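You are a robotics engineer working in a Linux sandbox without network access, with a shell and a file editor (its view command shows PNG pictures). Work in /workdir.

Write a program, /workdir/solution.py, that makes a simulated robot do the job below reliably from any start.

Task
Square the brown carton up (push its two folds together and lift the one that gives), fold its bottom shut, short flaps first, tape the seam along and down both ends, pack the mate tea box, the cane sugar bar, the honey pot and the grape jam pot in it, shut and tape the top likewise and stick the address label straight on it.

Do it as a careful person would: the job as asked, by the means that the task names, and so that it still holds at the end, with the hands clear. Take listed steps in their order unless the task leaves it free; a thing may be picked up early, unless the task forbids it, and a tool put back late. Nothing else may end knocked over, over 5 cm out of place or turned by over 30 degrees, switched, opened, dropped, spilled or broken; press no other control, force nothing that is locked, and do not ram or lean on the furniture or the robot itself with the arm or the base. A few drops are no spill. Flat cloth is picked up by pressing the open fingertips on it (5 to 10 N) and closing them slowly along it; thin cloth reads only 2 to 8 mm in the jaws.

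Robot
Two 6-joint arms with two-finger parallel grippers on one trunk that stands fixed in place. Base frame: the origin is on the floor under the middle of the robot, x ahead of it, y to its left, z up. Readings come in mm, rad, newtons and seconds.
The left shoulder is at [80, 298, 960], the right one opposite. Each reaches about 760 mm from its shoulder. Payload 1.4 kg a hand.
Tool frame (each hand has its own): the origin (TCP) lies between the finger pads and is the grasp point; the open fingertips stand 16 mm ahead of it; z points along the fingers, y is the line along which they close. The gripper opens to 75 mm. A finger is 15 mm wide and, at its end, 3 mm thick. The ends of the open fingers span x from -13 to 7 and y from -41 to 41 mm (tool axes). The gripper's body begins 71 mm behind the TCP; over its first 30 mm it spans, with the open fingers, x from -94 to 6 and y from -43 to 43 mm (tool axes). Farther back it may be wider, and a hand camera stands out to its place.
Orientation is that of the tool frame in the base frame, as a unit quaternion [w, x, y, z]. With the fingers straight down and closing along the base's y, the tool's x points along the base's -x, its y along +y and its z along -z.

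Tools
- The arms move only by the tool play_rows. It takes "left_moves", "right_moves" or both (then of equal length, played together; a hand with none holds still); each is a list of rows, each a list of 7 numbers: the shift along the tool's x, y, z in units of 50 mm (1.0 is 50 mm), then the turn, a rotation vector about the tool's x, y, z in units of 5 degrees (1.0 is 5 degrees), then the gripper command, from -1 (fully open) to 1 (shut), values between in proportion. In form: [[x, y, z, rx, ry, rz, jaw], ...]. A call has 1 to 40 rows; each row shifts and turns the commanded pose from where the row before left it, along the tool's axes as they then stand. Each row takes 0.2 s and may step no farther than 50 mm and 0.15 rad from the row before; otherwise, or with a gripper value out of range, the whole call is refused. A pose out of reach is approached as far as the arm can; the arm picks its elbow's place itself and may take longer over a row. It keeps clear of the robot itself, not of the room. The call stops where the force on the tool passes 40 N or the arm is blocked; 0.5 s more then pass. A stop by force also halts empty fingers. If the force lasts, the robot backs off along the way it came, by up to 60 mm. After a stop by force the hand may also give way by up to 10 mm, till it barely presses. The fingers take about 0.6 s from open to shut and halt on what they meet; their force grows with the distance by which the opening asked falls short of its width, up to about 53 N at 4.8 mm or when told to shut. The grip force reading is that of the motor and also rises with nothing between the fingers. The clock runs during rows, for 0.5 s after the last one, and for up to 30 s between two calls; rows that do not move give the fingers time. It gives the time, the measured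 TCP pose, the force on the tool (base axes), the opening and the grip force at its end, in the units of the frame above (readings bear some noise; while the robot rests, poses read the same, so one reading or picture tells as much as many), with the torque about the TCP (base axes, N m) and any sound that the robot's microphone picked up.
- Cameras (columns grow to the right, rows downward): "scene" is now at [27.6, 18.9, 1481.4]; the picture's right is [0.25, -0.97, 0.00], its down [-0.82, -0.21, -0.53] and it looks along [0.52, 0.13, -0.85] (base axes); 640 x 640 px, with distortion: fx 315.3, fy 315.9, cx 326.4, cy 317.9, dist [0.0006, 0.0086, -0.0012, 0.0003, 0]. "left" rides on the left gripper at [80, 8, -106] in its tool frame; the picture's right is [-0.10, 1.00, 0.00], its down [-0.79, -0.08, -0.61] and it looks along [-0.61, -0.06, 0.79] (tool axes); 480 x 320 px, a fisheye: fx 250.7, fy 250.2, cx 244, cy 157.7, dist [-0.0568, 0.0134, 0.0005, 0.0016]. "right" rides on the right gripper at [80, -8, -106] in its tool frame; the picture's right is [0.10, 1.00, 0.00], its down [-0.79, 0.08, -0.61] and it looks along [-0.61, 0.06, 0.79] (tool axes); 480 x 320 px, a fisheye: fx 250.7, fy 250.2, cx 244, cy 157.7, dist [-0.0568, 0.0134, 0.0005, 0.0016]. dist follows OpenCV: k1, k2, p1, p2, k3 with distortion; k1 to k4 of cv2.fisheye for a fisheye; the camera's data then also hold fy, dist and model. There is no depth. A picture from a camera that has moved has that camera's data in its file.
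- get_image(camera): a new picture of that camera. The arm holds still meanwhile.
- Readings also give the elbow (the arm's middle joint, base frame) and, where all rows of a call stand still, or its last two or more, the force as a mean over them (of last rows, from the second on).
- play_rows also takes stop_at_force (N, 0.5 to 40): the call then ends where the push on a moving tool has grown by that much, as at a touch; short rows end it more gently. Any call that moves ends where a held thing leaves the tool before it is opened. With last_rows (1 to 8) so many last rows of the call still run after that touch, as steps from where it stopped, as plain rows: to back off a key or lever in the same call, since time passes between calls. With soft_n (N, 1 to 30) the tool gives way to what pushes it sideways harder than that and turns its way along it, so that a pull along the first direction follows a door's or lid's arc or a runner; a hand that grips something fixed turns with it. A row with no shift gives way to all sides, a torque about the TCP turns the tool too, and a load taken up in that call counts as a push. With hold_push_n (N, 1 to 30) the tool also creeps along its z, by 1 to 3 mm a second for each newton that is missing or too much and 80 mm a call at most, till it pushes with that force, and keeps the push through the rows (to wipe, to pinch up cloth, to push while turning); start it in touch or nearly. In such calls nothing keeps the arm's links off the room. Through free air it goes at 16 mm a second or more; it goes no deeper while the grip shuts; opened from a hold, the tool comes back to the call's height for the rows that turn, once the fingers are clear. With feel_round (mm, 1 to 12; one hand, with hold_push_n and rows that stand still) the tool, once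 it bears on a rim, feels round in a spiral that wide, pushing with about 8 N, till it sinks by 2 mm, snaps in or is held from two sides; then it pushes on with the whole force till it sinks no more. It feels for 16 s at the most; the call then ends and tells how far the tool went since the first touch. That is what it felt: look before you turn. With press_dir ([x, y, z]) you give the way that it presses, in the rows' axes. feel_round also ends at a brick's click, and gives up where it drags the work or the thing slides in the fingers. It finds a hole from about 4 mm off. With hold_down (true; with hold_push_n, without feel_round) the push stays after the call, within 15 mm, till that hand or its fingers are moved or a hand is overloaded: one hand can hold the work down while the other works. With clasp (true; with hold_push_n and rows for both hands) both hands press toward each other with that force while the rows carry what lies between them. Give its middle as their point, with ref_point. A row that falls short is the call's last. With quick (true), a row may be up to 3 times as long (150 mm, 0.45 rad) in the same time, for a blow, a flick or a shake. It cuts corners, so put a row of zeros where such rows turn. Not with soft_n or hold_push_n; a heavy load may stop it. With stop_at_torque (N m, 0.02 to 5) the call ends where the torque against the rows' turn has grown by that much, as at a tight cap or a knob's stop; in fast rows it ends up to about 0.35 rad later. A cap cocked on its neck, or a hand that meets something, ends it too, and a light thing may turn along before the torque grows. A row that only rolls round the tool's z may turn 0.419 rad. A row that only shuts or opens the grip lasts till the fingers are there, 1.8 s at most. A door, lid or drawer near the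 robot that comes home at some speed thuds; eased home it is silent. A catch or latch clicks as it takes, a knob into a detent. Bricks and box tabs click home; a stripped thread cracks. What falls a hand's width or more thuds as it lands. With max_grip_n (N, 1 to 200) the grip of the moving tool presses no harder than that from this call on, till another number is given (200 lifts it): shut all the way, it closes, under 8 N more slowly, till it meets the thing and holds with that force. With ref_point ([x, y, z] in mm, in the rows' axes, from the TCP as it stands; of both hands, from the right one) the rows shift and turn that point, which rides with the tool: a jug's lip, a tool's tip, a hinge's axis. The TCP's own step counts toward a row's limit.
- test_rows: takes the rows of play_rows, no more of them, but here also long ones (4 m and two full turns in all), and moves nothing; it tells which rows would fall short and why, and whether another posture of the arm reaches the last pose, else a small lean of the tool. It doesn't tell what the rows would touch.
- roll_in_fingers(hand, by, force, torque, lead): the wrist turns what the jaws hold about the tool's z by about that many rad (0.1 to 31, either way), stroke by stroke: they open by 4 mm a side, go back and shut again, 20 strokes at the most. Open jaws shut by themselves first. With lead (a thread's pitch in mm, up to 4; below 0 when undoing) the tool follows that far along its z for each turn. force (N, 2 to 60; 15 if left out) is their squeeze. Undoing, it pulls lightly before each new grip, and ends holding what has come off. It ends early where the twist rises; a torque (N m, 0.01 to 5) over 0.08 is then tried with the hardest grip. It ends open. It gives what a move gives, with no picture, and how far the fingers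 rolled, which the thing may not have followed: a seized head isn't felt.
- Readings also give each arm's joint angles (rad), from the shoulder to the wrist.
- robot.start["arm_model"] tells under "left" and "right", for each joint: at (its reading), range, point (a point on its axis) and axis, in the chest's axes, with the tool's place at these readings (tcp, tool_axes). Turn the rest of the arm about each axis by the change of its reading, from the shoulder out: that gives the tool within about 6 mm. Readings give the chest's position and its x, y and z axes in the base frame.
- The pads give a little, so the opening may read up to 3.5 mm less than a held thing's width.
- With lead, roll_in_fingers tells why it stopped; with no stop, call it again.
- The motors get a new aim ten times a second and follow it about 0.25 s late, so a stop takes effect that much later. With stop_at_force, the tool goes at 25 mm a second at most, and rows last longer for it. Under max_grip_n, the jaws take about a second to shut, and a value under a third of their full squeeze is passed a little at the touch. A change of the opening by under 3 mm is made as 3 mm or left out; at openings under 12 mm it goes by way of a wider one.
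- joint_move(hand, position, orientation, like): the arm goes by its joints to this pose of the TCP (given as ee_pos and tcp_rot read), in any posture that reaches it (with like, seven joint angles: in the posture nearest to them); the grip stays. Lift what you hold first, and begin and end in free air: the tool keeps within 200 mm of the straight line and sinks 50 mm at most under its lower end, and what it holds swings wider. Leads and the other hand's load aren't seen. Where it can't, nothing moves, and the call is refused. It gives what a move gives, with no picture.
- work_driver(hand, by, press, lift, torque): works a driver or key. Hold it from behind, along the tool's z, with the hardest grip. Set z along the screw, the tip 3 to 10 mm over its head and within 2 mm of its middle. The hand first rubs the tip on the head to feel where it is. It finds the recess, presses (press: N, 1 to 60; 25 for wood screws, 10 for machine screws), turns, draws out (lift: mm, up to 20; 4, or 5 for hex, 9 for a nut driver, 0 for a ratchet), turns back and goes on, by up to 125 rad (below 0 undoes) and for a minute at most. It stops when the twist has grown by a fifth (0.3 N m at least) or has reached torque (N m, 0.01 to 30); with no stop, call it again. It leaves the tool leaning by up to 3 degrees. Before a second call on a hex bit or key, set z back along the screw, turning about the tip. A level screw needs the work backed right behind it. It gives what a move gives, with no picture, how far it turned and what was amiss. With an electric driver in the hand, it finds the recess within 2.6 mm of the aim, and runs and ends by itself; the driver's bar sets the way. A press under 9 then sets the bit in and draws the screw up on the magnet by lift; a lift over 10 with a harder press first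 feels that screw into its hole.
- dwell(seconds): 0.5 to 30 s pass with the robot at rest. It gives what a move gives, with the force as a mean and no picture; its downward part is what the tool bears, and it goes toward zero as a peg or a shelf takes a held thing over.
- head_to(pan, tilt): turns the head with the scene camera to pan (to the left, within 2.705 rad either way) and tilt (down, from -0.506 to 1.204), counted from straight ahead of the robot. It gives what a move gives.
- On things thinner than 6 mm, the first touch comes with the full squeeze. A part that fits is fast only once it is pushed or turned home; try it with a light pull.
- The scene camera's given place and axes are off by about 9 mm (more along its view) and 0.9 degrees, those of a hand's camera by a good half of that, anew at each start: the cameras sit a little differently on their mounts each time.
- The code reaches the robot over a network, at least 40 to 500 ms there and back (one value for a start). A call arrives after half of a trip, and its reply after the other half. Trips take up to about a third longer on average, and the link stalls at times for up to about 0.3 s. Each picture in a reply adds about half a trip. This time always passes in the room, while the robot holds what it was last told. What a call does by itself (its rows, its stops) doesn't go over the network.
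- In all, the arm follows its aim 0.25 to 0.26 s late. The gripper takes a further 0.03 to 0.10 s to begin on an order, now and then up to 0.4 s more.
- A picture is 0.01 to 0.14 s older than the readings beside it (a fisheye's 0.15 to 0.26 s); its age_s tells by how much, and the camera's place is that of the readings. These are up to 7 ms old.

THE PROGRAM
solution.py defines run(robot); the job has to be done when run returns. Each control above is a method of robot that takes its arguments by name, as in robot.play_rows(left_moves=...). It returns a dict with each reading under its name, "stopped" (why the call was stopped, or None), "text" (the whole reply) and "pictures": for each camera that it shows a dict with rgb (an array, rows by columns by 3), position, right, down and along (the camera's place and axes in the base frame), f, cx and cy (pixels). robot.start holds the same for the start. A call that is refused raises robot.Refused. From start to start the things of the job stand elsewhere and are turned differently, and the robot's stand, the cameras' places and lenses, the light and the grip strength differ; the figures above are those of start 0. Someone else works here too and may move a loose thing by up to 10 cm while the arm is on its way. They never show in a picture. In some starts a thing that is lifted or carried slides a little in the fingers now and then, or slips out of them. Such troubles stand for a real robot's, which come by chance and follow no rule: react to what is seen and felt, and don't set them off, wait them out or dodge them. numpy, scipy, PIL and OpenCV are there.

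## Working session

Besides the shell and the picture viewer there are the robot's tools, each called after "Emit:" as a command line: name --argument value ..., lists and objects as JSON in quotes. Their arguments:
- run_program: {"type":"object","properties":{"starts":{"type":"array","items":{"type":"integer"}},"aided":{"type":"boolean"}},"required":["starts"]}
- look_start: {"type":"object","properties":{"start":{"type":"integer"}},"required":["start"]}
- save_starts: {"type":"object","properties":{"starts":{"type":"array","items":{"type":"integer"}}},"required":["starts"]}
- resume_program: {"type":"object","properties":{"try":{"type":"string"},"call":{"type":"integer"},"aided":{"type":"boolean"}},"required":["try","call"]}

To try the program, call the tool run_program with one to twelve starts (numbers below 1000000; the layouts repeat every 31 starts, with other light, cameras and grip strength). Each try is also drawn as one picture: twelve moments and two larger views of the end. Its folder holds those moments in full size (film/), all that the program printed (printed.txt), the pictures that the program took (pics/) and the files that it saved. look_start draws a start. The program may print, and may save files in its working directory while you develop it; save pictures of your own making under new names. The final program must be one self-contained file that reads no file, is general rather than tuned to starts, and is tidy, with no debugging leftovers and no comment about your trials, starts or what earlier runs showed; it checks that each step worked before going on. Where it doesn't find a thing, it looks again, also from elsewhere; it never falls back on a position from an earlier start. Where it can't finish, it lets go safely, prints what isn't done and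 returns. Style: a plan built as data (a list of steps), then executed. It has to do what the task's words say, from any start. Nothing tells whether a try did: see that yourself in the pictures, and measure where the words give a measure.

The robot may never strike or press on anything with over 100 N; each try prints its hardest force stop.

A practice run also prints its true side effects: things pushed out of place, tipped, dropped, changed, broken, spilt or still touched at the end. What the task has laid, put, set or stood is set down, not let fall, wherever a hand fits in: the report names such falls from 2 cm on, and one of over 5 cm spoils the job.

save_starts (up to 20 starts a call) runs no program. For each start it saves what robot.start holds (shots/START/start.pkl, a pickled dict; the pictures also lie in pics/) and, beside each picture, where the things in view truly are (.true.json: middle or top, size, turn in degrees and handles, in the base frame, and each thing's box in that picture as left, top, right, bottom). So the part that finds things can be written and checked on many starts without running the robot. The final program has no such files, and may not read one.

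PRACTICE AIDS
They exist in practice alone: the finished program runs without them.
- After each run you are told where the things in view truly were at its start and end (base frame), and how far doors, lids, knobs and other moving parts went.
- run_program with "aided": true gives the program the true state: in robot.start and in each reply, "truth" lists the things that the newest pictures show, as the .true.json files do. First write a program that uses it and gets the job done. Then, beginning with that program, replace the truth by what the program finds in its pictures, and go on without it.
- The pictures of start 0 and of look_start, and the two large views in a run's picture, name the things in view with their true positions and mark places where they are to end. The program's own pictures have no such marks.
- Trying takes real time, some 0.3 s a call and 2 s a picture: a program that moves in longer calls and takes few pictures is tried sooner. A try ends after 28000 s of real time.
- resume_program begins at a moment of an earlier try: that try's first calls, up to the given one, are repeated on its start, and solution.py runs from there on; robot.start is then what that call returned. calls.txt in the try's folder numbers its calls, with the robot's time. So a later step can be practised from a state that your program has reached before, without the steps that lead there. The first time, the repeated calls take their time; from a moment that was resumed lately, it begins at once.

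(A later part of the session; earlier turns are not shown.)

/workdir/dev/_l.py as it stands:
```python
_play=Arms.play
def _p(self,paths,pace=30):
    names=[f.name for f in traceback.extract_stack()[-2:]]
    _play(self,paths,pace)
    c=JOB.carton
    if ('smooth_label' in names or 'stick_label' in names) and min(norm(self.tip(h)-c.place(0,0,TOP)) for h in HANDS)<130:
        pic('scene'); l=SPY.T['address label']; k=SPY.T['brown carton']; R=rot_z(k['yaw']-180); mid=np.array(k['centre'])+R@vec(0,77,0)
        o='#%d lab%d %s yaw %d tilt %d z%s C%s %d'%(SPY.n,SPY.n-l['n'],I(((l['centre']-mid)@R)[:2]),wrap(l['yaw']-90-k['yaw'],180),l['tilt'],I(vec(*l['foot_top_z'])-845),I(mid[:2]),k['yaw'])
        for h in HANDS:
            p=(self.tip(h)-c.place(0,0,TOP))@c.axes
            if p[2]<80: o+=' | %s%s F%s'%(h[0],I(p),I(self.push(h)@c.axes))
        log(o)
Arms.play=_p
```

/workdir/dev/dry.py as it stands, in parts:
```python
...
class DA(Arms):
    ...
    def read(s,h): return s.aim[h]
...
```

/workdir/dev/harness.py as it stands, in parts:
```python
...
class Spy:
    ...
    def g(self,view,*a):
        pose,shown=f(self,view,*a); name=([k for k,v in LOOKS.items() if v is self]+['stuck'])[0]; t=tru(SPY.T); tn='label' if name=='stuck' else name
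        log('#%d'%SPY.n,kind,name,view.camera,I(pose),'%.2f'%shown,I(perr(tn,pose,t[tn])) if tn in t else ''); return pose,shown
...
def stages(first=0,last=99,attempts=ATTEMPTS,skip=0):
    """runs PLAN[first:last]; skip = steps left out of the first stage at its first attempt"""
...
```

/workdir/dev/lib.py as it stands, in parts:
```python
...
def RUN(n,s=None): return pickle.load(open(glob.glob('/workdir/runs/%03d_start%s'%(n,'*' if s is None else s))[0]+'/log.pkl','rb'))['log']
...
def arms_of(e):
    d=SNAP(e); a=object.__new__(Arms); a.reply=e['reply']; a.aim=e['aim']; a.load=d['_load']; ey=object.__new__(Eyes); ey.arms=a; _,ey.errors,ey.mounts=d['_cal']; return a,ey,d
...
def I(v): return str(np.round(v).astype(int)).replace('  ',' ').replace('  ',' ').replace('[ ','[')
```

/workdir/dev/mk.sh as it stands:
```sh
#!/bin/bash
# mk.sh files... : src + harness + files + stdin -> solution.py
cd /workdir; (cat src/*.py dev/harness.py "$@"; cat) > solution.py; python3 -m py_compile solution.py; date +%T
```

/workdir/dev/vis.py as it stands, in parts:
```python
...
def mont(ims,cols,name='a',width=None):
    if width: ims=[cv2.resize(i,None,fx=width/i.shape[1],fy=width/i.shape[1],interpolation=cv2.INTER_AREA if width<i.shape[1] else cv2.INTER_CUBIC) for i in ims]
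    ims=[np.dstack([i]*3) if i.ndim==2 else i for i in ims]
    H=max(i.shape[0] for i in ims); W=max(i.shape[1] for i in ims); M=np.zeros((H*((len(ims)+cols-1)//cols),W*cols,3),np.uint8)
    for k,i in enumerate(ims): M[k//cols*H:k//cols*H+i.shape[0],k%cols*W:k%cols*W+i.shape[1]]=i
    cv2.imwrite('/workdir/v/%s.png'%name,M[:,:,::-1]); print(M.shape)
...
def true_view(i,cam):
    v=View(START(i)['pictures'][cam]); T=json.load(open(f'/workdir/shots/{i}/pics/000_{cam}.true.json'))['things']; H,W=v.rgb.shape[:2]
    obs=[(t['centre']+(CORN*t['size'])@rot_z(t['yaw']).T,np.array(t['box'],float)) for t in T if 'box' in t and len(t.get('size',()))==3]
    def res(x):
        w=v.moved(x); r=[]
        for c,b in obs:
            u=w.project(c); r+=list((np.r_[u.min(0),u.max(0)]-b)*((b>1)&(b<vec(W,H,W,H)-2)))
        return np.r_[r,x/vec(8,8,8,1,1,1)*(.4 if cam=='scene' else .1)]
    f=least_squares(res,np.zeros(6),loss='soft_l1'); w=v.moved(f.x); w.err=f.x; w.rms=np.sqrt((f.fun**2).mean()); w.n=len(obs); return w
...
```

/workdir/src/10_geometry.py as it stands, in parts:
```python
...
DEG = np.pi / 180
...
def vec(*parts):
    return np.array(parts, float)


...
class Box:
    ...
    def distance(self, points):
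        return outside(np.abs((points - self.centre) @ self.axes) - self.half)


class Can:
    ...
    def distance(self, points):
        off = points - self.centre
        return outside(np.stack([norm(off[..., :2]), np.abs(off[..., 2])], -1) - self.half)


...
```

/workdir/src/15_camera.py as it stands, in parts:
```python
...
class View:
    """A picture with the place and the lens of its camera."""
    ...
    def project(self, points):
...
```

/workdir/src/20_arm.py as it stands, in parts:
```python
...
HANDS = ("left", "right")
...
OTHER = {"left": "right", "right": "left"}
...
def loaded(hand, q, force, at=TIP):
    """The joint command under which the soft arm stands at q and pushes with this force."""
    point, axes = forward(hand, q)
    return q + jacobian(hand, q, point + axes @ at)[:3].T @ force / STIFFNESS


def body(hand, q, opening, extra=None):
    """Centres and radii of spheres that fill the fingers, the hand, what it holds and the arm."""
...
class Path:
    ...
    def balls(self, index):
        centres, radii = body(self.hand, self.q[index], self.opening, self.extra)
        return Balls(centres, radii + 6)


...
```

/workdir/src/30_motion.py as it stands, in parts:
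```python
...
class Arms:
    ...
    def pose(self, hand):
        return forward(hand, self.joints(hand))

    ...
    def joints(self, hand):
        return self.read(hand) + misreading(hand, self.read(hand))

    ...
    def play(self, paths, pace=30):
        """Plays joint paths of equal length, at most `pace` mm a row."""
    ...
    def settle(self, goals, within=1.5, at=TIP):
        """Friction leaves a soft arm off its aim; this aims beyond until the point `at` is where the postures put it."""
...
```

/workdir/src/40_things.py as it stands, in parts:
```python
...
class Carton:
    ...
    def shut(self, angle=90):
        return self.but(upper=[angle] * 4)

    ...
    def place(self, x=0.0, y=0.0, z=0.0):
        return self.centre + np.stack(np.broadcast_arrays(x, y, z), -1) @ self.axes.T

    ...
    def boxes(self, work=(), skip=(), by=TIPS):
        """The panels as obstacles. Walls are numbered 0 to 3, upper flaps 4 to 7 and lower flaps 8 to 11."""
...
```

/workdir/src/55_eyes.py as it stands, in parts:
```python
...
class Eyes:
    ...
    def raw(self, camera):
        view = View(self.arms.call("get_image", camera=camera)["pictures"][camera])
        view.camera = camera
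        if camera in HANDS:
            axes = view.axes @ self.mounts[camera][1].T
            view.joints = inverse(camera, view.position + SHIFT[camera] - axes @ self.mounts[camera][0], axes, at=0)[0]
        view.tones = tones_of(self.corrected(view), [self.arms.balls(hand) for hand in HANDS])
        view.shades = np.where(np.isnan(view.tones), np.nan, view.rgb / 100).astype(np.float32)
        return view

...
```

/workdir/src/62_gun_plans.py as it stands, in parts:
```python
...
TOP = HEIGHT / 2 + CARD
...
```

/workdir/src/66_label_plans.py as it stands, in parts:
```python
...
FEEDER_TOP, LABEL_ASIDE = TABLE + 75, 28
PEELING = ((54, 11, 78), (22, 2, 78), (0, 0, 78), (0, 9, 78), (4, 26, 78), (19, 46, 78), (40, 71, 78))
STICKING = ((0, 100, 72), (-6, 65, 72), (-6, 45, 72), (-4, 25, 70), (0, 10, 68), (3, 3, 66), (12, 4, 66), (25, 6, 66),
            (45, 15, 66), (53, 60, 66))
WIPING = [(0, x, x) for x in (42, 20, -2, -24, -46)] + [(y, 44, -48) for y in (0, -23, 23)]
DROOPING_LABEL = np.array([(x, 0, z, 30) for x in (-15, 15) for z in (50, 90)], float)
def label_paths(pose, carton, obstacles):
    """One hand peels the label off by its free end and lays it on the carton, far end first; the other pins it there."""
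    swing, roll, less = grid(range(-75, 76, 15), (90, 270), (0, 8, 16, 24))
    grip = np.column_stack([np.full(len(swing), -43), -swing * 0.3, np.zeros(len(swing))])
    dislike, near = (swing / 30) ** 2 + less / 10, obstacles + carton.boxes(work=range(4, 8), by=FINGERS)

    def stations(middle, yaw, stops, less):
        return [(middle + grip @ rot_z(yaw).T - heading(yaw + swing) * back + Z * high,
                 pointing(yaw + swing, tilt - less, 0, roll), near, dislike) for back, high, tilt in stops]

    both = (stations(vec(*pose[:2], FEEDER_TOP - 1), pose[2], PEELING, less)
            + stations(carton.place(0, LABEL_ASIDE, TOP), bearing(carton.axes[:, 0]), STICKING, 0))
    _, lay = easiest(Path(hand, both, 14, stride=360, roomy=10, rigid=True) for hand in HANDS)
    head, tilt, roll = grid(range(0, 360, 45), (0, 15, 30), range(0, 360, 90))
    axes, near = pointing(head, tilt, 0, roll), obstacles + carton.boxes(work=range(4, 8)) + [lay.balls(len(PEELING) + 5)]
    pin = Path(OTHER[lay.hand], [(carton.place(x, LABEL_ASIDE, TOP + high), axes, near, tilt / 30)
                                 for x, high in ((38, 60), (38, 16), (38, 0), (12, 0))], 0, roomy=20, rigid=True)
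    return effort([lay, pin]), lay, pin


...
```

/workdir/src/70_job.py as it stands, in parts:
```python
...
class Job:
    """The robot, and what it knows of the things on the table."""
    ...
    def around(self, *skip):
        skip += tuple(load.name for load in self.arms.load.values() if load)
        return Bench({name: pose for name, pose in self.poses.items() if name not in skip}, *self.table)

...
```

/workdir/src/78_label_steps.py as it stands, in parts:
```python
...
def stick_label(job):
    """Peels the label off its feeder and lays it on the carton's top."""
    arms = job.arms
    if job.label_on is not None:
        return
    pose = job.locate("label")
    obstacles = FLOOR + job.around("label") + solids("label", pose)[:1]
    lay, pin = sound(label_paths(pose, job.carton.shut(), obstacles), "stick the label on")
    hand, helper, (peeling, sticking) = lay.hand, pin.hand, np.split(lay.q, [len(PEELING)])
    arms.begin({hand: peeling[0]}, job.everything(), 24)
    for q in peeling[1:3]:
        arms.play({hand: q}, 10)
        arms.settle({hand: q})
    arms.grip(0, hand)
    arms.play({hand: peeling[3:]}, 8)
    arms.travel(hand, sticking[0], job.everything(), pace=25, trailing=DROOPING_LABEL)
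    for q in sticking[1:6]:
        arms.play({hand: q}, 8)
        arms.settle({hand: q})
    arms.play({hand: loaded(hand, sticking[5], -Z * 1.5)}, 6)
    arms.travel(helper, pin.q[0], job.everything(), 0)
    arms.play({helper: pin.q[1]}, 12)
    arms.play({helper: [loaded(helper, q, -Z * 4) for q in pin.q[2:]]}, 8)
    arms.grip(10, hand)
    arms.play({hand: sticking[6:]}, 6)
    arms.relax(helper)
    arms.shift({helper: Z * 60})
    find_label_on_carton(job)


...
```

Emit:
resume_program --try "108_start3" --call 556 --aided true

```text
start 3: the program ran to its end; ended at 1487 s after 85 calls; force stops 0; side effects: none; picture: runs/110_start3/film.png
truly, at the start (base frame, mm): mate tea box middle [409.0, 335.0, 761.0], turned -157.0 degrees; brown carton inside top [445.0, 98.0, 818.0], turned -108.0 degrees; cane sugar bar middle [422.0, 521.0, 758.0], turned -105.0 degrees; honey pot middle [410.0, -232.0, 763.0], turned 86.0 degrees; grape jam pot middle [624.0, -195.0, 763.0], turned -119.0 degrees; address label middle [520.0, 316.0, 815.0], turned -97.0 degrees; brown carton back bottom flap middle [357.0, -31.0, 751.0], turned to 0.0 degrees (shut 90.0, open 0.0); brown carton right bottom flap middle [350.0, -66.0, 744.0], turned to -0.0 degrees (shut 90.0, open 0.0); brown carton back wall middle [442.0, -58.0, 751.0], turned to 178.0 degrees (shut 90.0, open 0.0); brown carton front bottom flap middle [402.0, 112.0, 742.0], turned to 0.0 degrees (shut 90.0, open 0.0); brown carton left bottom flap middle [417.0, 144.0, 748.0], turned to 0.0 degrees (shut 90.0, open 0.0); brown carton back top flap middle [527.0, -85.0, 751.0], turned to 0.0 degrees (shut 90.0, open 0.0); brown carton left wall middle [498.0, 118.0, 748.0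], turned to 2.0 degrees (shut 90.0, open 0.0); brown carton front top flap middle [572.0, 58.0, 742.0], turned to 0.0 degrees (shut 90.0, open 0.0); brown carton left top flap middle [579.0, 93.0, 748.0], turned to 0.0 degrees (shut 90.0, open 0.0); red tape gun middle [504.0, -366.0, 769.0], turned 2.0 degrees
truly, at the end (base frame, mm): brown carton middle [408.0, -93.0, 792.0], turned 156.0 degrees; brown carton inside top [439.0, -23.0, 748.0], turned 156.0 degrees; address label middle [438.0, 4.0, 845.0], turned -110.0 degrees; red tape gun middle [499.0, -367.0, 769.0], turned 1.0 degrees; label feeder middle [546.0, 313.0, 777.0], turned -97.0 degrees
truly, parts that move: brown carton back bottom flap turns from 90 (shut) to 0 (open) degrees: 0 at the start, 0 to 0 on the way, 0 at the end; brown carton right bottom flap turns from 90 (shut) to 0 (open) degrees: -0 at the start, -0 to -0 on the way, -0 at the end; brown carton back wall turns from 90 (shut) to 0 (open) degrees: 178 at the start, 89.9 to 178 on the way, 90 at the end; brown carton front bottom flap turns from 90 (shut) to 0 (open) degrees: 0 at the start, 0 to 90 on the way, 90 at the end; brown carton left bottom flap turns from 90 (shut) to 0 (open) degrees: 0 at the start, 0 to 0 on the way, 0 at the end; brown carton back top flap turns from 90 (shut) to 0 (open) degrees: 0 at the start, 0 to 90.3 on the way, 89.8 at the end; brown carton left wall turns from 90 (shut) to 0 (open) degrees: 2 at the start, 2 to 90.1 on the way, 90 at the end; brown carton front top flap turns from 90 (shut) to 0 (open) degrees: 0 at the start, 0 to 90.3 on the way, 90 at the end
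```

```bash
cd /workdir; cat runs/110*/out.txt | cut -c1-150
```

```text
#557 find label scene [519 317  -7] 0.79 [-1  1  0]
#570 lab0 [-3 23] yaw -1 tilt 33 z[19 79] C[448 -21] 152 | l[-35  30  67] F[-2  1  1]
#573 lab0 [-3 24] yaw -1 tilt 32 z[0 59] C[448 -21] 152 | l[-35  30  47] F[-2  1  1]
#576 lab0 [-2 22] yaw -1 tilt 20 z[-1 38] C[448 -21] 152 | l[-39  31  26] F[0 0 1]
#578 lab0 [-2 21] yaw -1 tilt 10 z[0 25] C[448 -21] 152 | l[-42  31  11] F[-2  1  1]
#581 lab0 [-5 22] yaw -1 tilt 6 z[0 20] C[448 -21] 152 | l[-45  31   6] F[-2  1  0]
#587 lab0 [-4 23] yaw -1 tilt 6 z[0 20] C[448 -21] 152 | l[-45  32   6] F[-1  1 -1]
#590 lab0 [-4 23] yaw -1 tilt 6 z[0 20] C[448 -21] 152 | l[-45  31   5] F[-2  1  0] | r[35 28 25] F[1  1 -3]
#592 lab0 [-4 23] yaw -1 tilt 6 z[0 20] C[448 -21] 152 | l[-45  31   5] F[-2  1  0] | r[20 20 -2] F[-2  1 -4]
#595 lab0 [-7 23] yaw -1 tilt 6 z[0 5] C[448 -21] 152 | l[-93  44  60] F[-5  2  2] | r[19 20 -2] F[-2  0 -4]
#600 find stuck scene [454   2 150] 0.76 [ 1   0 179]
== #600 stick_label done t=1387 cpu 0
#604 lab0 [-7 23] yaw -1 tilt 6 z[0 5] C[448 -21] 152 | l[35 22 18] F[1  0 -1] | r[86 -62  -7] F[0  0 -9]
#606 lab0 [-7 23] yaw -1 tilt 6 z[0 5] C[448 -21] 152 | l[33 22 -4] F[1  0 -7] | r[87 -62  -6] F[0  0 -9]
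#608 lab0 [-7 23] yaw -1 tilt 6 z[0 5] C[448 -21] 152 | l[36 23 10] F[0 0 1] | r[87 -62  -6] F[0  0 -9]
#610 lab0 [-7 23] yaw -1 tilt 6 z[0 5] C[448 -21] 152 | l[12 25 -2] F[0  0 -7] | r[87 -62  -6] F[0  0 -9]
#612 lab0 [-7 23] yaw -1 tilt 6 z[0 5] C[448 -21] 152 | l[13 24 11] F[0 0 1] | r[87 -62  -6] F[0  0 -9]
#614 lab0 [-7 23] yaw -1 tilt 6 z[0 5] C[448 -21] 152 | l[-10  24  -2] F[1  0 -8] | r[87 -62  -6] F[0  0 -9]
#616 lab0 [-7 23] yaw -1 tilt 6 z[0 5] C[448 -21] 152 | l[-8 25 12] F[0 -1  0] | r[87 -62  -6] F[0  0 -9]
#618 lab0 [-7 23] yaw -1 tilt 6 z[0 5] C[448 -21] 152 | l[-31  24  -1] F[1  0 -7] | r[87 -62  -6] F[0  0 -9]
#620 lab0 [-7 23] yaw -1 tilt 6 z[0 5] C[448 -21] 152 | l[-30  26  11] F[0 0 1] | r[87 -62  -6] F[0  0 -9]
#622 lab0 [-7 23] yaw -1 tilt 6 z[0 5] C[448 -21] 152 | l[-53  25  -1] F[1  0 -7] | r[87 -62  -6] F[0  0 -9]
#624 lab0 [-7 23] yaw -1 tilt 6 z[0 5] C[448 -21] 152 | l[-50  26  15] F[1 0 0] | r[87 -62  -6] F[0  0 -9]
#626 lab0 [-7 23] yaw -1 tilt 6 z[0 5] C[448 -21] 152 | l[35 22 -3] F[1  0 -7] | r[87 -62  -6] F[0  0 -9]
#628 lab0 [-7 23] yaw -1 tilt 6 z[0 5] C[448 -21] 152 | l[-53  26  13] F[0 0 1] | r[87 -62  -6] F[0  0 -9]
#630 lab0 [-7 23] yaw -1 tilt 6 z[0 5] C[448 -21] 152 | l[33 -1 -5] F[1  0 -7] | r[87 -62  -6] F[0  0 -9]
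#632 lab0 [-7 23] yaw -1 tilt 6 z[0 5] C[448 -21] 152 | l[-54   2  14] F[1 0 0] | r[86 -62  -6] F[0  0 -9]
#634 lab0 [-7 23] yaw -1 tilt 6 z[0 5] C[448 -21] 152 | l[35 43 -3] F[1  0 -8] | r[87 -62  -6] F[0  0 -9]
#636 lab0 [-12  24] yaw 4 tilt 0 z[0 0] C[439 -23] 156 | l[-54  48  13] F[0 0 0] | r[85 -61  -6] F[0  0 -9]
== #638 smooth_label done t=1477 cpu 0
#641 find stuck scene [438   3 160] 0.93 [ 0  -1 180]
== #641 check_label done t=1486 cpu 0
FINISHED
```

```bash
cd /workdir/dev; OMP_NUM_THREADS=1 python3 - <<'EOF'
from vis import *
ims=[]
for n,ks in ((110,(592,595,600,634,636,641)),(109,(598,622))):
    L=RUN(n,3)
    for k in ks:
        e=[e for e in L if e['pictures'] and e['n']<=k][-1]; v=View(e['pictures']['scene']); u=v.project(vec(450,0,845)).astype(int)
        im=cv2.resize(np.ascontiguousarray(v.rgb[u[1]-55:u[1]+55,u[0]-55:u[0]+55]),None,fx=3.5,fy=3.5,interpolation=cv2.INTER_CUBIC); cv2.putText(im,'%d #%d'%(n,k),(3,14),0,.5,(255,255,0),1); ims.append(im)
mont(ims,4)
L=RUN(110,3)
for e in L:
    if 633<=e['n']<=637 and e['name']!='get_image':
        a,ey,d=arms_of(e); c=d['carton']; j=Job(a,None); vars(j).update(d)
        for h in HANDS:
            ce,r=body(h,a.joints(h),0); g=np.array([b.distance(ce)-r for b in c.shut().boxes()+[a.balls(OTHER[h])]+j.around()]); print(e['n'],h,(a.joints(h)/DEG).round(),I(a.pose(h)[1][:,2]@c.axes*100),I(a.pose(h)[1][:,0]@c.axes*100),g[:,8:].min(1).round())
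EOF
```

```text
(770, 1540, 3)
633 left [-40.  39.  85.  33.   4.  80.] [40 -1 -91] [3 100 0] [ 76.  94.  26.  75.  17.  52.   9.  31. 107. 121. 110. 120.  55. 193. 209. 278. 337. 319. 334. 257.]
633 right [13. 52. 61. 62. 23. 14.] [-19 34 -92] [-88 -47 1] [ 20. 178. 130.   9.  11. 118.  62.   7. 104. 160. 130. 108.  55. 376. 398. 155. 219. 199. 189. 166.]
635 left [-42.  19. 111.  26.   5.  78.] [41 -1 -91] [3 100 0] [166.  50.  35.  92.  97.  30.  26.  48. 157. 123. 127. 138. 122. 187. 196. 348. 386. 375. 413. 341.]
635 right [13. 52. 61. 63. 23. 14.] [-20 34 -92] [-88 -47 2] [ 21. 177. 129.   9.  11. 116.  61.   7. 104. 159. 129. 108. 122. 375. 397. 156. 220. 200. 190. 166.]
637 left [-42.  19. 111.  26.   5.  78.] [41 -1 -91] [3 100 0] [166.  50.  35.  92.  97.  30.  26.  48. 157. 123. 127. 138. 120. 187. 196. 348. 386. 375. 413. 341.]
637 right [14. 51. 61. 63. 23. 14.] [-21 35 -91] [-88 -48 2] [ 27. 177. 129.  13.  14. 113.  62.  10. 107. 159. 132. 111. 120. 373. 394. 160. 224. 205. 194. 170.]
```

View /workdir/v/a.png

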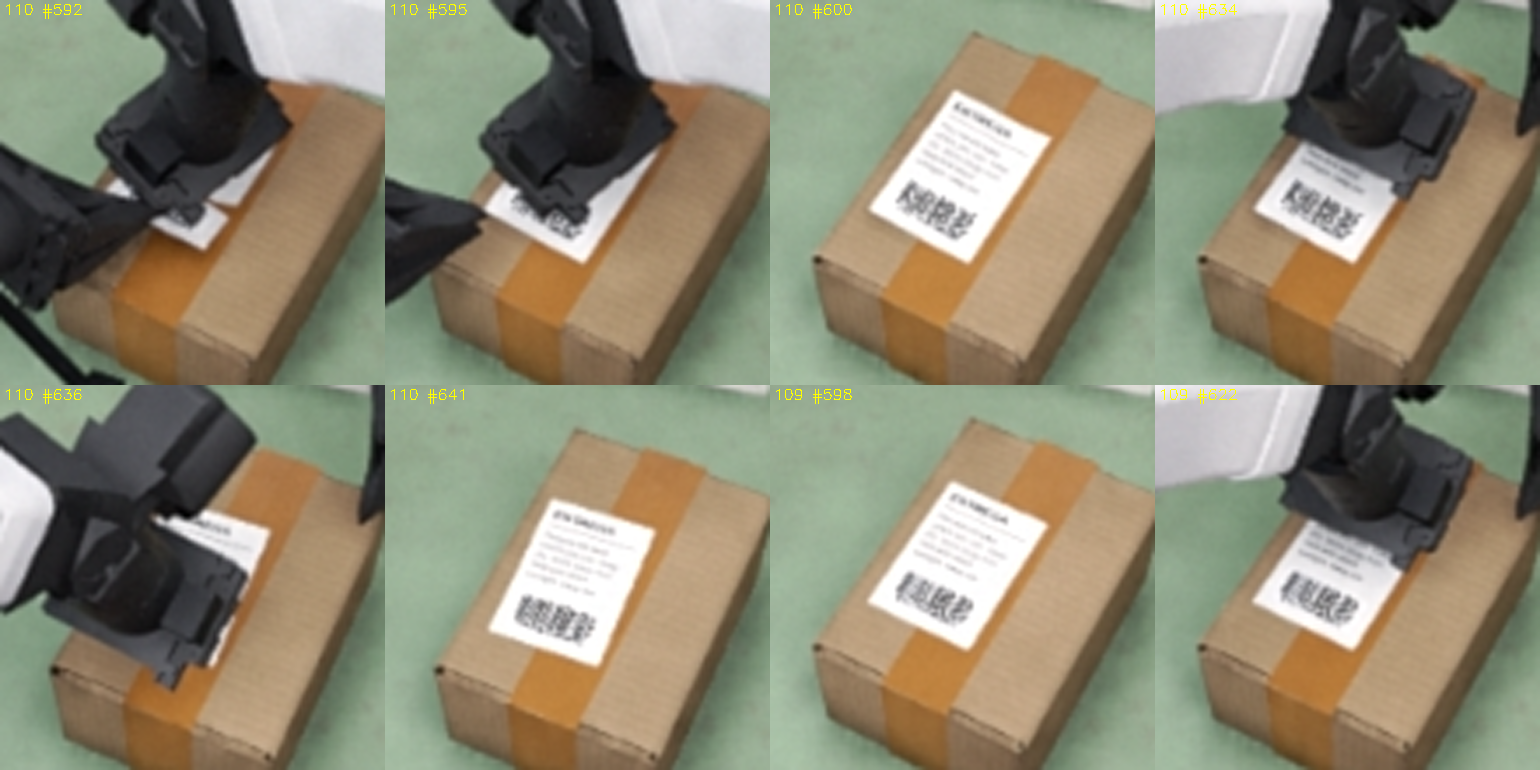

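```bash
cd /workdir; python3 - <<'EOF'
def sub(f,a,b,n=1):
    s=open(f).read(); assert s.count(a)>=1,(f,a); open(f,'w').write(s.replace(a,b) if n==0 else s.replace(a,b,n))
f='src/66_label_plans.py'
s=open(f).read(); i=s.index('STICKING ='); j=s.index('WIPING =')
s=s[:i]+'''STICKING = ((0, 100, 72), (-6, 65, 72), (-6, 45, 72), (-5, 25, 68), (-3, 11, 61), (-1, 4, 52), (9, 5, 54), (24, 7, 58),
            (45, 16, 62), (53, 60, 66))
'''+s[j:]
open(f,'w').write(s)
sub(f,'for x, high in ((38, 60), (38, 16), (38, 0), (12, 0))]','for high in (60, 16, 0)]')
sub(f,'carton.place(x, LABEL_ASIDE, TOP + high)','carton.place(35, LABEL_ASIDE, TOP + high)')
f='src/78_label_steps.py'
sub(f,'''    arms.play({helper: [loaded(helper, q, -Z * 4) for q in pin.q[2:]]}, 8)
''','''    arms.settle({helper: pin.q[1]}, 3)
    arms.play({helper: [pin.q[2], loaded(helper, pin.q[2], -Z * 8)]}, 6)
''')
EOF
dev/mk.sh dev/_r.py dev/_l.py <<'EOF'
def main(a): stages(14,attempts=1)
EOF
```

```text
20:53:39
```

Emit:
resume_program --try "108_start3" --call 556 --aided true

```text
start 3: the program ran to its end; ended at 1490 s after 86 calls; force stops 0; side effects: none; picture: runs/111_start3/film.png
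truly, at the start (base frame, mm): mate tea box middle [409.0, 335.0, 761.0], turned -157.0 degrees; brown carton inside top [445.0, 98.0, 818.0], turned -108.0 degrees; cane sugar bar middle [422.0, 521.0, 758.0], turned -105.0 degrees; honey pot middle [410.0, -232.0, 763.0], turned 86.0 degrees; grape jam pot middle [624.0, -195.0, 763.0], turned -119.0 degrees; address label middle [520.0, 316.0, 815.0], turned -97.0 degrees; brown carton back bottom flap middle [357.0, -31.0, 751.0], turned to 0.0 degrees (shut 90.0, open 0.0); brown carton right bottom flap middle [350.0, -66.0, 744.0], turned to -0.0 degrees (shut 90.0, open 0.0); brown carton back wall middle [442.0, -58.0, 751.0], turned to 178.0 degrees (shut 90.0, open 0.0); brown carton front bottom flap middle [402.0, 112.0, 742.0], turned to 0.0 degrees (shut 90.0, open 0.0); brown carton left bottom flap middle [417.0, 144.0, 748.0], turned to 0.0 degrees (shut 90.0, open 0.0); brown carton back top flap middle [527.0, -85.0, 751.0], turned to 0.0 degrees (shut 90.0, open 0.0); brown carton left wall middle [498.0, 118.0, 748.0], turned to 2.0 degrees (shut 90.0, open 0.0); brown carton front top flap middle [572.0, 58.0, 742.0], turned to 0.0 degrees (shut 90.0, open 0.0); brown carton left top flap middle [579.0, 93.0, 748.0], turned to 0.0 degrees (shut 90.0, open 0.0); red tape gun middle [504.0, -366.0, 769.0], turned 2.0 degrees
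truly, at the end (base frame, mm): brown carton middle [412.0, -89.0, 792.0], turned 152.0 degrees; brown carton inside top [448.0, -22.0, 748.0], turned 152.0 degrees; address label middle [458.0, -2.0, 845.0], turned -119.0 degrees; red tape gun middle [499.0, -367.0, 769.0], turned 1.0 degrees; label feeder middle [546.0, 313.0, 777.0], turned -97.0 degrees
truly, parts that move: brown carton back bottom flap turns from 90 (shut) to 0 (open) degrees: 0 at the start, 0 to 0 on the way, 0 at the end; brown carton right bottom flap turns from 90 (shut) to 0 (open) degrees: -0 at the start, -0 to -0 on the way, -0 at the end; brown carton back wall turns from 90 (shut) to 0 (open) degrees: 178 at the start, 89.9 to 178 on the way, 90 at the end; brown carton front bottom flap turns from 90 (shut) to 0 (open) degrees: 0 at the start, 0 to 90 on the way, 90 at the end; brown carton left bottom flap turns from 90 (shut) to 0 (open) degrees: 0 at the start, 0 to 0 on the way, 0 at the end; brown carton back top flap turns from 90 (shut) to 0 (open) degrees: 0 at the start, 0 to 90.3 on the way, 89.9 at the end; brown carton left wall turns from 90 (shut) to 0 (open) degrees: 2 at the start, 2 to 90.1 on the way, 90 at the end; brown carton front top flap turns from 90 (shut) to 0 (open) degrees: 0 at the start, 0 to 90.3 on the way, 90 at the end
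```

```bash
cd /workdir; cat runs/111*/out.txt | cut -c1-150
```

```text
#557 find label scene [519 317  -7] 0.79 [-1  1  0]
#568 lab0 [-3 23] yaw -2 tilt 32 z[16 80] C[448 -21] 152 | l[-37  33  67] F[-1  1  1]
#571 lab0 [-3 23] yaw -2 tilt 31 z[-1 61] C[448 -21] 152 | l[-37  33  48] F[0 1 1]
#575 lab0 [0 23] yaw -2 tilt 20 z[0 42] C[448 -21] 152 | l[-39  34  27] F[0 0 0]
#578 lab0 [1 22] yaw -3 tilt 14 z[0 28] C[448 -21] 152 | l[-40  35  11] F[0 0 0]
#580 lab0 [5 21] yaw -5 tilt 17 z[0 34] C[448 -21] 152 | l[-35  35  15] F[0  0 -2]
#586 lab0 [5 21] yaw -5 tilt 17 z[0 34] C[448 -21] 152 | l[-35  34  14] F[-1  1 -2]
#589 lab0 [5 20] yaw -5 tilt 17 z[0 34] C[448 -21] 152 | l[-36  34  14] F[-1  1 -2] | r[32 27 23] F[0  1 -2]
#593 lab0 [5 20] yaw -5 tilt 17 z[0 34] C[448 -21] 152 | l[-35  34  14] F[-1  1 -2] | r[32 23 -1] F[0  1 -8]
#596 lab0 [1 22] yaw -1 tilt 6 z[0 5] C[448 -21] 152 | l[-86  61  59] F[-4  3  3] | r[31 21 -5] F[0  0 -7]
#601 find stuck scene [458  -2 151] 0.92 [ -1    0 -180]
== #601 stick_label done t=1389 cpu 0
#605 lab0 [0 21] yaw -1 tilt 0 z[0 0] C[448 -21] 152 | l[43 20 18] F[2  0 -1] | r[88 -62  -7] F[0  0 -9]
#607 lab0 [1 22] yaw -1 tilt 0 z[0 0] C[448 -21] 152 | l[38 21 -6] F[1  0 -6] | r[88 -61  -7] F[0  0 -9]
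#609 lab0 [0 21] yaw -1 tilt 0 z[0 0] C[448 -21] 152 | l[42 21 11] F[0 0 1] | r[88 -61  -7] F[0  0 -9]
#611 lab0 [0 21] yaw -1 tilt 0 z[0 0] C[448 -21] 152 | l[16 22 -5] F[1  0 -6] | r[88 -61  -7] F[0  0 -9]
#613 lab0 [0 21] yaw -1 tilt 0 z[0 0] C[448 -21] 152 | l[21 22 11] F[0 0 1] | r[88 -62  -7] F[0  0 -9]
#615 lab0 [0 21] yaw -1 tilt 0 z[0 0] C[448 -21] 152 | l[-6 23 -5] F[0  0 -6] | r[88 -61  -7] F[0  0 -9]
#617 lab0 [0 21] yaw -1 tilt 0 z[0 0] C[448 -21] 152 | l[-2 24 12] F[0 0 1] | r[88 -61  -7] F[0  0 -9]
#619 lab0 [0 21] yaw -1 tilt 0 z[0 0] C[448 -21] 152 | l[-27  23  -4] F[1  0 -6] | r[88 -61  -7] F[0  0 -9]
#621 lab0 [0 21] yaw -1 tilt 0 z[0 0] C[448 -21] 152 | l[-25  25  11] F[0 0 2] | r[88 -61  -7] F[ 0   0 -10]
#623 lab0 [0 21] yaw -1 tilt 0 z[0 0] C[448 -21] 152 | l[-49  24  -3] F[0  0 -6] | r[88 -61  -7] F[ 0   0 -10]
#625 lab0 [0 21] yaw -1 tilt 0 z[0 0] C[448 -21] 152 | l[-46  24  12] F[0 0 1] | r[88 -61  -7] F[ 0   0 -10]
#627 lab0 [0 21] yaw -1 tilt 0 z[0 0] C[448 -21] 152 | l[40 20 -5] F[1  0 -6] | r[88 -61  -7] F[ 0   0 -10]
#629 lab0 [0 21] yaw -1 tilt 0 z[0 0] C[448 -21] 152 | l[-46  25  12] F[0 -1  1] | r[88 -61  -7] F[ 0   0 -10]
#631 lab0 [0 21] yaw -1 tilt 0 z[0 0] C[448 -21] 152 | l[41 -2 -5] F[1  0 -6] | r[88 -61  -7] F[ 0   0 -10]
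#633 lab0 [0 21] yaw -1 tilt 0 z[0 0] C[448 -21] 152 | l[-47   1  13] F[0 0 1] | r[88 -61  -7] F[ 0   0 -10]
#635 lab0 [0 21] yaw -1 tilt 0 z[0 0] C[448 -21] 152 | l[40 44 -6] F[1  0 -6] | r[88 -61  -7] F[ 0   0 -10]
#637 lab0 [0 21] yaw -1 tilt 0 z[0 0] C[448 -21] 152 | l[-47  48  12] F[0 0 2] | r[87 -61  -7] F[ 0   0 -10]
== #639 smooth_label done t=1480 cpu 0
#642 find stuck scene [458  -2 151] 0.92 [  0    0 -180]
== #642 check_label done t=1489 cpu 0
FINISHED
```

```bash
cd /workdir; wc -l src/*.py; ls runs | tail -30; cat src/66_label_plans.py
```

```text
   124 src/10_geometry.py
    44 src/15_camera.py
   219 src/20_arm.py
   207 src/30_motion.py
   177 src/40_things.py
   358 src/50_vision.py
    76 src/55_eyes.py
   312 src/60_plans.py
   136 src/62_gun_plans.py
    75 src/64_goods_plans.py
    45 src/66_label_plans.py
    88 src/70_job.py
   254 src/72_carton_steps.py
   205 src/74_tape_steps.py
    69 src/76_goods_steps.py
    61 src/78_label_steps.py
    78 src/80_plan.py
  2528 total
105_start4
106_start28
106_start9
107_start10
107_start13
107_start14
107_start17
107_start2
107_start20
107_start22
107_start25
107_start28
107_start5
107_start6
107_start9
108_start1
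108_start11
108_start15
108_start16
108_start18
108_start19
108_start21
108_start23
108_start24
108_start3
108_start7
108_start8
109_start3
110_start3
111_start3
# ---------------------------------------------------------------- ways of handling the label
# Its stops tell how far the fingertips are behind and above their grip on the label, and their tilt.

FEEDER_TOP, LABEL_ASIDE = TABLE + 75, 28
PEELING = ((54, 11, 78), (22, 2, 78), (0, 0, 78), (0, 9, 78), (4, 26, 78), (19, 46, 78), (40, 71, 78))
STICKING = ((0, 100, 72), (-6, 65, 72), (-6, 45, 72), (-5, 25, 68), (-3, 11, 61), (-1, 4, 52), (9, 5, 54), (24, 7, 58),
            (45, 16, 62), (53, 60, 66))
WIPING = [(0, x, x) for x in (42, 20, -2, -24, -46)] + [(y, 44, -48) for y in (0, -23, 23)]
DROOPING_LABEL = np.array([(x, 0, z, 30) for x in (-15, 15) for z in (50, 90)], float)


def label_paths(pose, carton, obstacles):
    """One hand peels the label off by its free end and lays it on the carton, far end first; the other pins it there."""
    swing, roll, less = grid(range(-75, 76, 15), (90, 270), (0, 8, 16, 24))
    grip = np.column_stack([np.full(len(swing), -43), -swing * 0.3, np.zeros(len(swing))])
    dislike, near = (swing / 30) ** 2 + less / 10, obstacles + carton.boxes(work=range(4, 8), by=FINGERS)

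    def stations(middle, yaw, stops, less):
        return [(middle + grip @ rot_z(yaw).T - heading(yaw + swing) * back + Z * high,
                 pointing(yaw + swing, tilt - less, 0, roll), near, dislike) for back, high, tilt in stops]

    both = (stations(vec(*pose[:2], FEEDER_TOP - 1), pose[2], PEELING, less)
            + stations(carton.place(0, LABEL_ASIDE, TOP), bearing(carton.axes[:, 0]), STICKING, 0))
    _, lay = easiest(Path(hand, both, 14, stride=360, roomy=10, rigid=True) for hand in HANDS)
    head, tilt, roll = grid(range(0, 360, 45), (0, 15, 30), range(0, 360, 90))
    axes, near = pointing(head, tilt, 0, roll), obstacles + carton.boxes(work=range(4, 8)) + [lay.balls(len(PEELING) + 5)]
    pin = Path(OTHER[lay.hand], [(carton.place(35, LABEL_ASIDE, TOP + high), axes, near, tilt / 30)
                                 for high in (60, 16, 0)], 0, roomy=20, rigid=True)
    return effort([lay, pin]), lay, pin


def wiping_paths(pose, carton, obstacles):
    """The shut fingertips of one hand press the label on, dab by dab and then in strokes; the other holds the carton down."""
    tilt, roll = grid((10, 25, 40), (90, 270))
    axes, near = pointing(pose[2], tilt, 0, roll), obstacles + carton.boxes(work=range(4, 8))
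    stations = [(vec(*pose[:2], carton.centre[2] + TOP + high) + rot_z(pose[2]) @ vec(x, y, 0), axes, near, abs(tilt - 25) / 30)
                for y, first, last in WIPING for x, high in ((first, 16), (first, 0), (last, 0), (last, 16))]
    head, tilt, roll, x, y = grid(range(0, 360, 45), (10, 25, 40), range(0, 360, 90), (-90, -45, 0, 45, 90), (-55, 55))
    spots, axes, options = carton.place(x, y, TOP + 2), pointing(head, tilt, 0, roll), []
    for hand in HANDS:
        wipe = Path(hand, stations, 0, roomy=10, rigid=True)
        clear = near + [wipe.balls(step) for step in (-7, -6, -3, -2)]
        hold = Path(OTHER[hand], [(spots + Z * high, axes, clear, tilt / 60) for high in (45, 0)], 0, roomy=25, rigid=True)
        options.append((effort([wipe, hold]), wipe, hold))
    return cheapest(options, 0)
```

```bash
cd /workdir; cat src/78_label_steps.py src/80_plan.py; cat dev/_l.py; cat dev/mk.sh
```

```text
# ---------------------------------------------------------------- steps with the label


def find_label_on_carton(job):
    job.park()
    middle = job.carton.centre[:2]
    pose, shown = STUCK_LABEL.find(job.eyes.look(), middle - 90, middle + 90)
    if shown < 0.3:
        raise Trouble("the label is not on the carton")
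    yaw = bearing(job.carton.axes[:, 0])
    job.label_on = vec(*pose[:2], yaw + wrap(pose[2] - yaw, 180))
    return job.label_on


def stick_label(job):
    """Peels the label off its feeder and lays it on the carton's top."""
    arms = job.arms
    if job.label_on is not None:
        return
    pose = job.locate("label")
    obstacles = FLOOR + job.around("label") + solids("label", pose)[:1]
    lay, pin = sound(label_paths(pose, job.carton.shut(), obstacles), "stick the label on")
    hand, helper, (peeling, sticking) = lay.hand, pin.hand, np.split(lay.q, [len(PEELING)])
    arms.begin({hand: peeling[0]}, job.everything(), 24)
    for q in peeling[1:3]:
        arms.play({hand: q}, 10)
        arms.settle({hand: q})
    arms.grip(0, hand)
    arms.play({hand: peeling[3:]}, 8)
    arms.travel(hand, sticking[0], job.everything(), pace=25, trailing=DROOPING_LABEL)
    for q in sticking[1:6]:
        arms.play({hand: q}, 8)
        arms.settle({hand: q})
    arms.play({hand: loaded(hand, sticking[5], -Z * 1.5)}, 6)
    arms.travel(helper, pin.q[0], job.everything(), 0)
    arms.play({helper: pin.q[1]}, 12)
    arms.settle({helper: pin.q[1]}, 3)
    arms.play({helper: [pin.q[2], loaded(helper, pin.q[2], -Z * 8)]}, 6)
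    arms.grip(10, hand)
    arms.play({hand: sticking[6:]}, 6)
    arms.relax(helper)
    arms.shift({helper: Z * 60})
    find_label_on_carton(job)


def smooth_label(job):
    arms = job.arms
    wipe, hold = sound(wiping_paths(job.label_on, job.carton.shut(), FLOOR + job.around()), "smooth the label down")
    hand, helper = wipe.hand, hold.hand
    arms.begin({hand: wipe.q[0], helper: hold.q[0]}, job.everything(), 0)
    arms.play({helper: [hold.q[1], loaded(helper, hold.q[1], -Z * 12)]}, 8)
    for above, first, last, off in wipe.q.reshape(-1, 4, 6):
        arms.play({hand: [above, first, loaded(hand, first, -Z * 7)]}, 8)
        arms.play({hand: [loaded(hand, q, -Z * 4.5) for q in (first, last)] + [off]}, 8)
    arms.relax(helper)
    arms.shift({hand: Z * 40, helper: Z * 50})


def check_label(job):
    if abs(find_label_on_carton(job)[2] - bearing(job.carton.axes[:, 0])) > 10:
        raise Trouble("the label is not straight")
# ---------------------------------------------------------------- the plan
# Each stage is a list of steps. After a trouble the hands are freed, and the stage is gone through anew.

SHUTTING = [bring_within_reach, fold_short_flaps, fold_long_flaps]
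TAPING = [turn_for_taping, ready_gun, tape_seam]
PLAN = [("find the things", [survey]),
        ("lay the tape gun ready", [turn_gun]),
        ("make room for the work", [clear_away]),
        ("square the carton up", [shift_flat, square_up, stand_bottom_up, true_up]),
        ("fold the bottom shut", SHUTTING),
        ("tape the bottom", TAPING + [note_bottom_taped]),
        ("turn the carton over", [put_gun_aside, upend, set_on_bottom]),
        *[("pack the " + name, [bring_within_reach, partial(pack, name=name)]) for name in GOODS],
        ("fold the top shut", SHUTTING),
        ("tape the top", TAPING),
        ("put the tape gun back", [put_gun_aside, put_gun_back]),
        ("stick the label on", [stick_label, smooth_label]),
        ("make sure that the label is straight", [check_label])]
ATTEMPTS = 5


def draw_off(job, hand):
    """Takes a hand off whatever it was at; it keeps hold of a load."""
    arms, load = job.arms, job.arms.load[hand]
    if load and not load.is_held(arms.opening(hand)):
        job.poses[load.name], arms.load[hand] = vec(*arms.tip(hand)[:2], 0), None
    if arms.is_parked(hand):
        return
    arms.relax(hand)
    if arms.load[hand]:
        arms.shift({hand: Z * np.clip(TABLE + 300 - arms.tip(hand, load.centre)[2], 0, 200)})
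    else:
        opening = arms.opening(hand)
        arms.grip(min(opening + 30 * (opening > 1), FULL_OPENING), hand, max_grip_n=200)
        arms.shift({hand: Z * 35 - arms.pose(hand)[1][:, 2] * 50})


def free_hands(job):
    """Takes the hands off their work, puts back what they hold and parks them."""
    arms = job.arms
    for hand in sorted(HANDS, key=lambda hand: not arms.load[hand]):
        draw_off(job, hand)
    for hand, load in list(arms.load.items()):
        if isinstance(load, GunGrip):
            lay_gun(job, job.gun_home if job.gun_ready is None else job.gun_ready)
        elif load:
            set_down(job, hand, load.way_back)
    job.park()


def take_stock_again(job):
    if job.carton and job.label_on is None:
        job.look_at_carton()
        job.poses |= find_things(job.eyes.look(), job.poses, job.carton, job.poses)


def succeeds(job, steps, what):
    try:
        for step in steps:
            step(job)
    except Trouble as trouble:
        print(f"Trouble in trying to {what}: {trouble}.")
        return False
    return True


def run(robot):
    arms = Arms(robot)
    job = Job(arms, Eyes(arms))
    for number, (what, steps) in enumerate(PLAN):
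        for job.attempt in range(ATTEMPTS):
            if succeeds(job, [free_hands, take_stock_again] * bool(job.attempt) + steps, what):
                break
        else:
            succeeds(job, [free_hands], "free the hands")
            print("Not done:", "; ".join(what for what, _ in PLAN[number:]) + ".")
            return
    print("The carton is packed, taped and labelled.")
_play=Arms.play
def _p(self,paths,pace=30):
    names=[f.name for f in traceback.extract_stack()[-2:]]
    _play(self,paths,pace)
    c=JOB.carton
    if ('smooth_label' in names or 'stick_label' in names) and min(norm(self.tip(h)-c.place(0,0,TOP)) for h in HANDS)<130:
        pic('scene'); l=SPY.T['address label']; k=SPY.T['brown carton']; R=rot_z(k['yaw']-180); mid=np.array(k['centre'])+R@vec(0,77,0)
        o='#%d lab%d %s yaw %d tilt %d z%s C%s %d'%(SPY.n,SPY.n-l['n'],I(((l['centre']-mid)@R)[:2]),wrap(l['yaw']-90-k['yaw'],180),l['tilt'],I(vec(*l['foot_top_z'])-845),I(mid[:2]),k['yaw'])
        for h in HANDS:
            p=(self.tip(h)-c.place(0,0,TOP))@c.axes
            if p[2]<80: o+=' | %s%s F%s'%(h[0],I(p),I(self.push(h)@c.axes))
        log(o)
Arms.play=_p
#!/bin/bash
# mk.sh files... : src + harness + files + stdin -> solution.py
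cd /workdir; (cat src/*.py dev/harness.py "$@"; cat) > solution.py; python3 -m py_compile solution.py; date +%T
```

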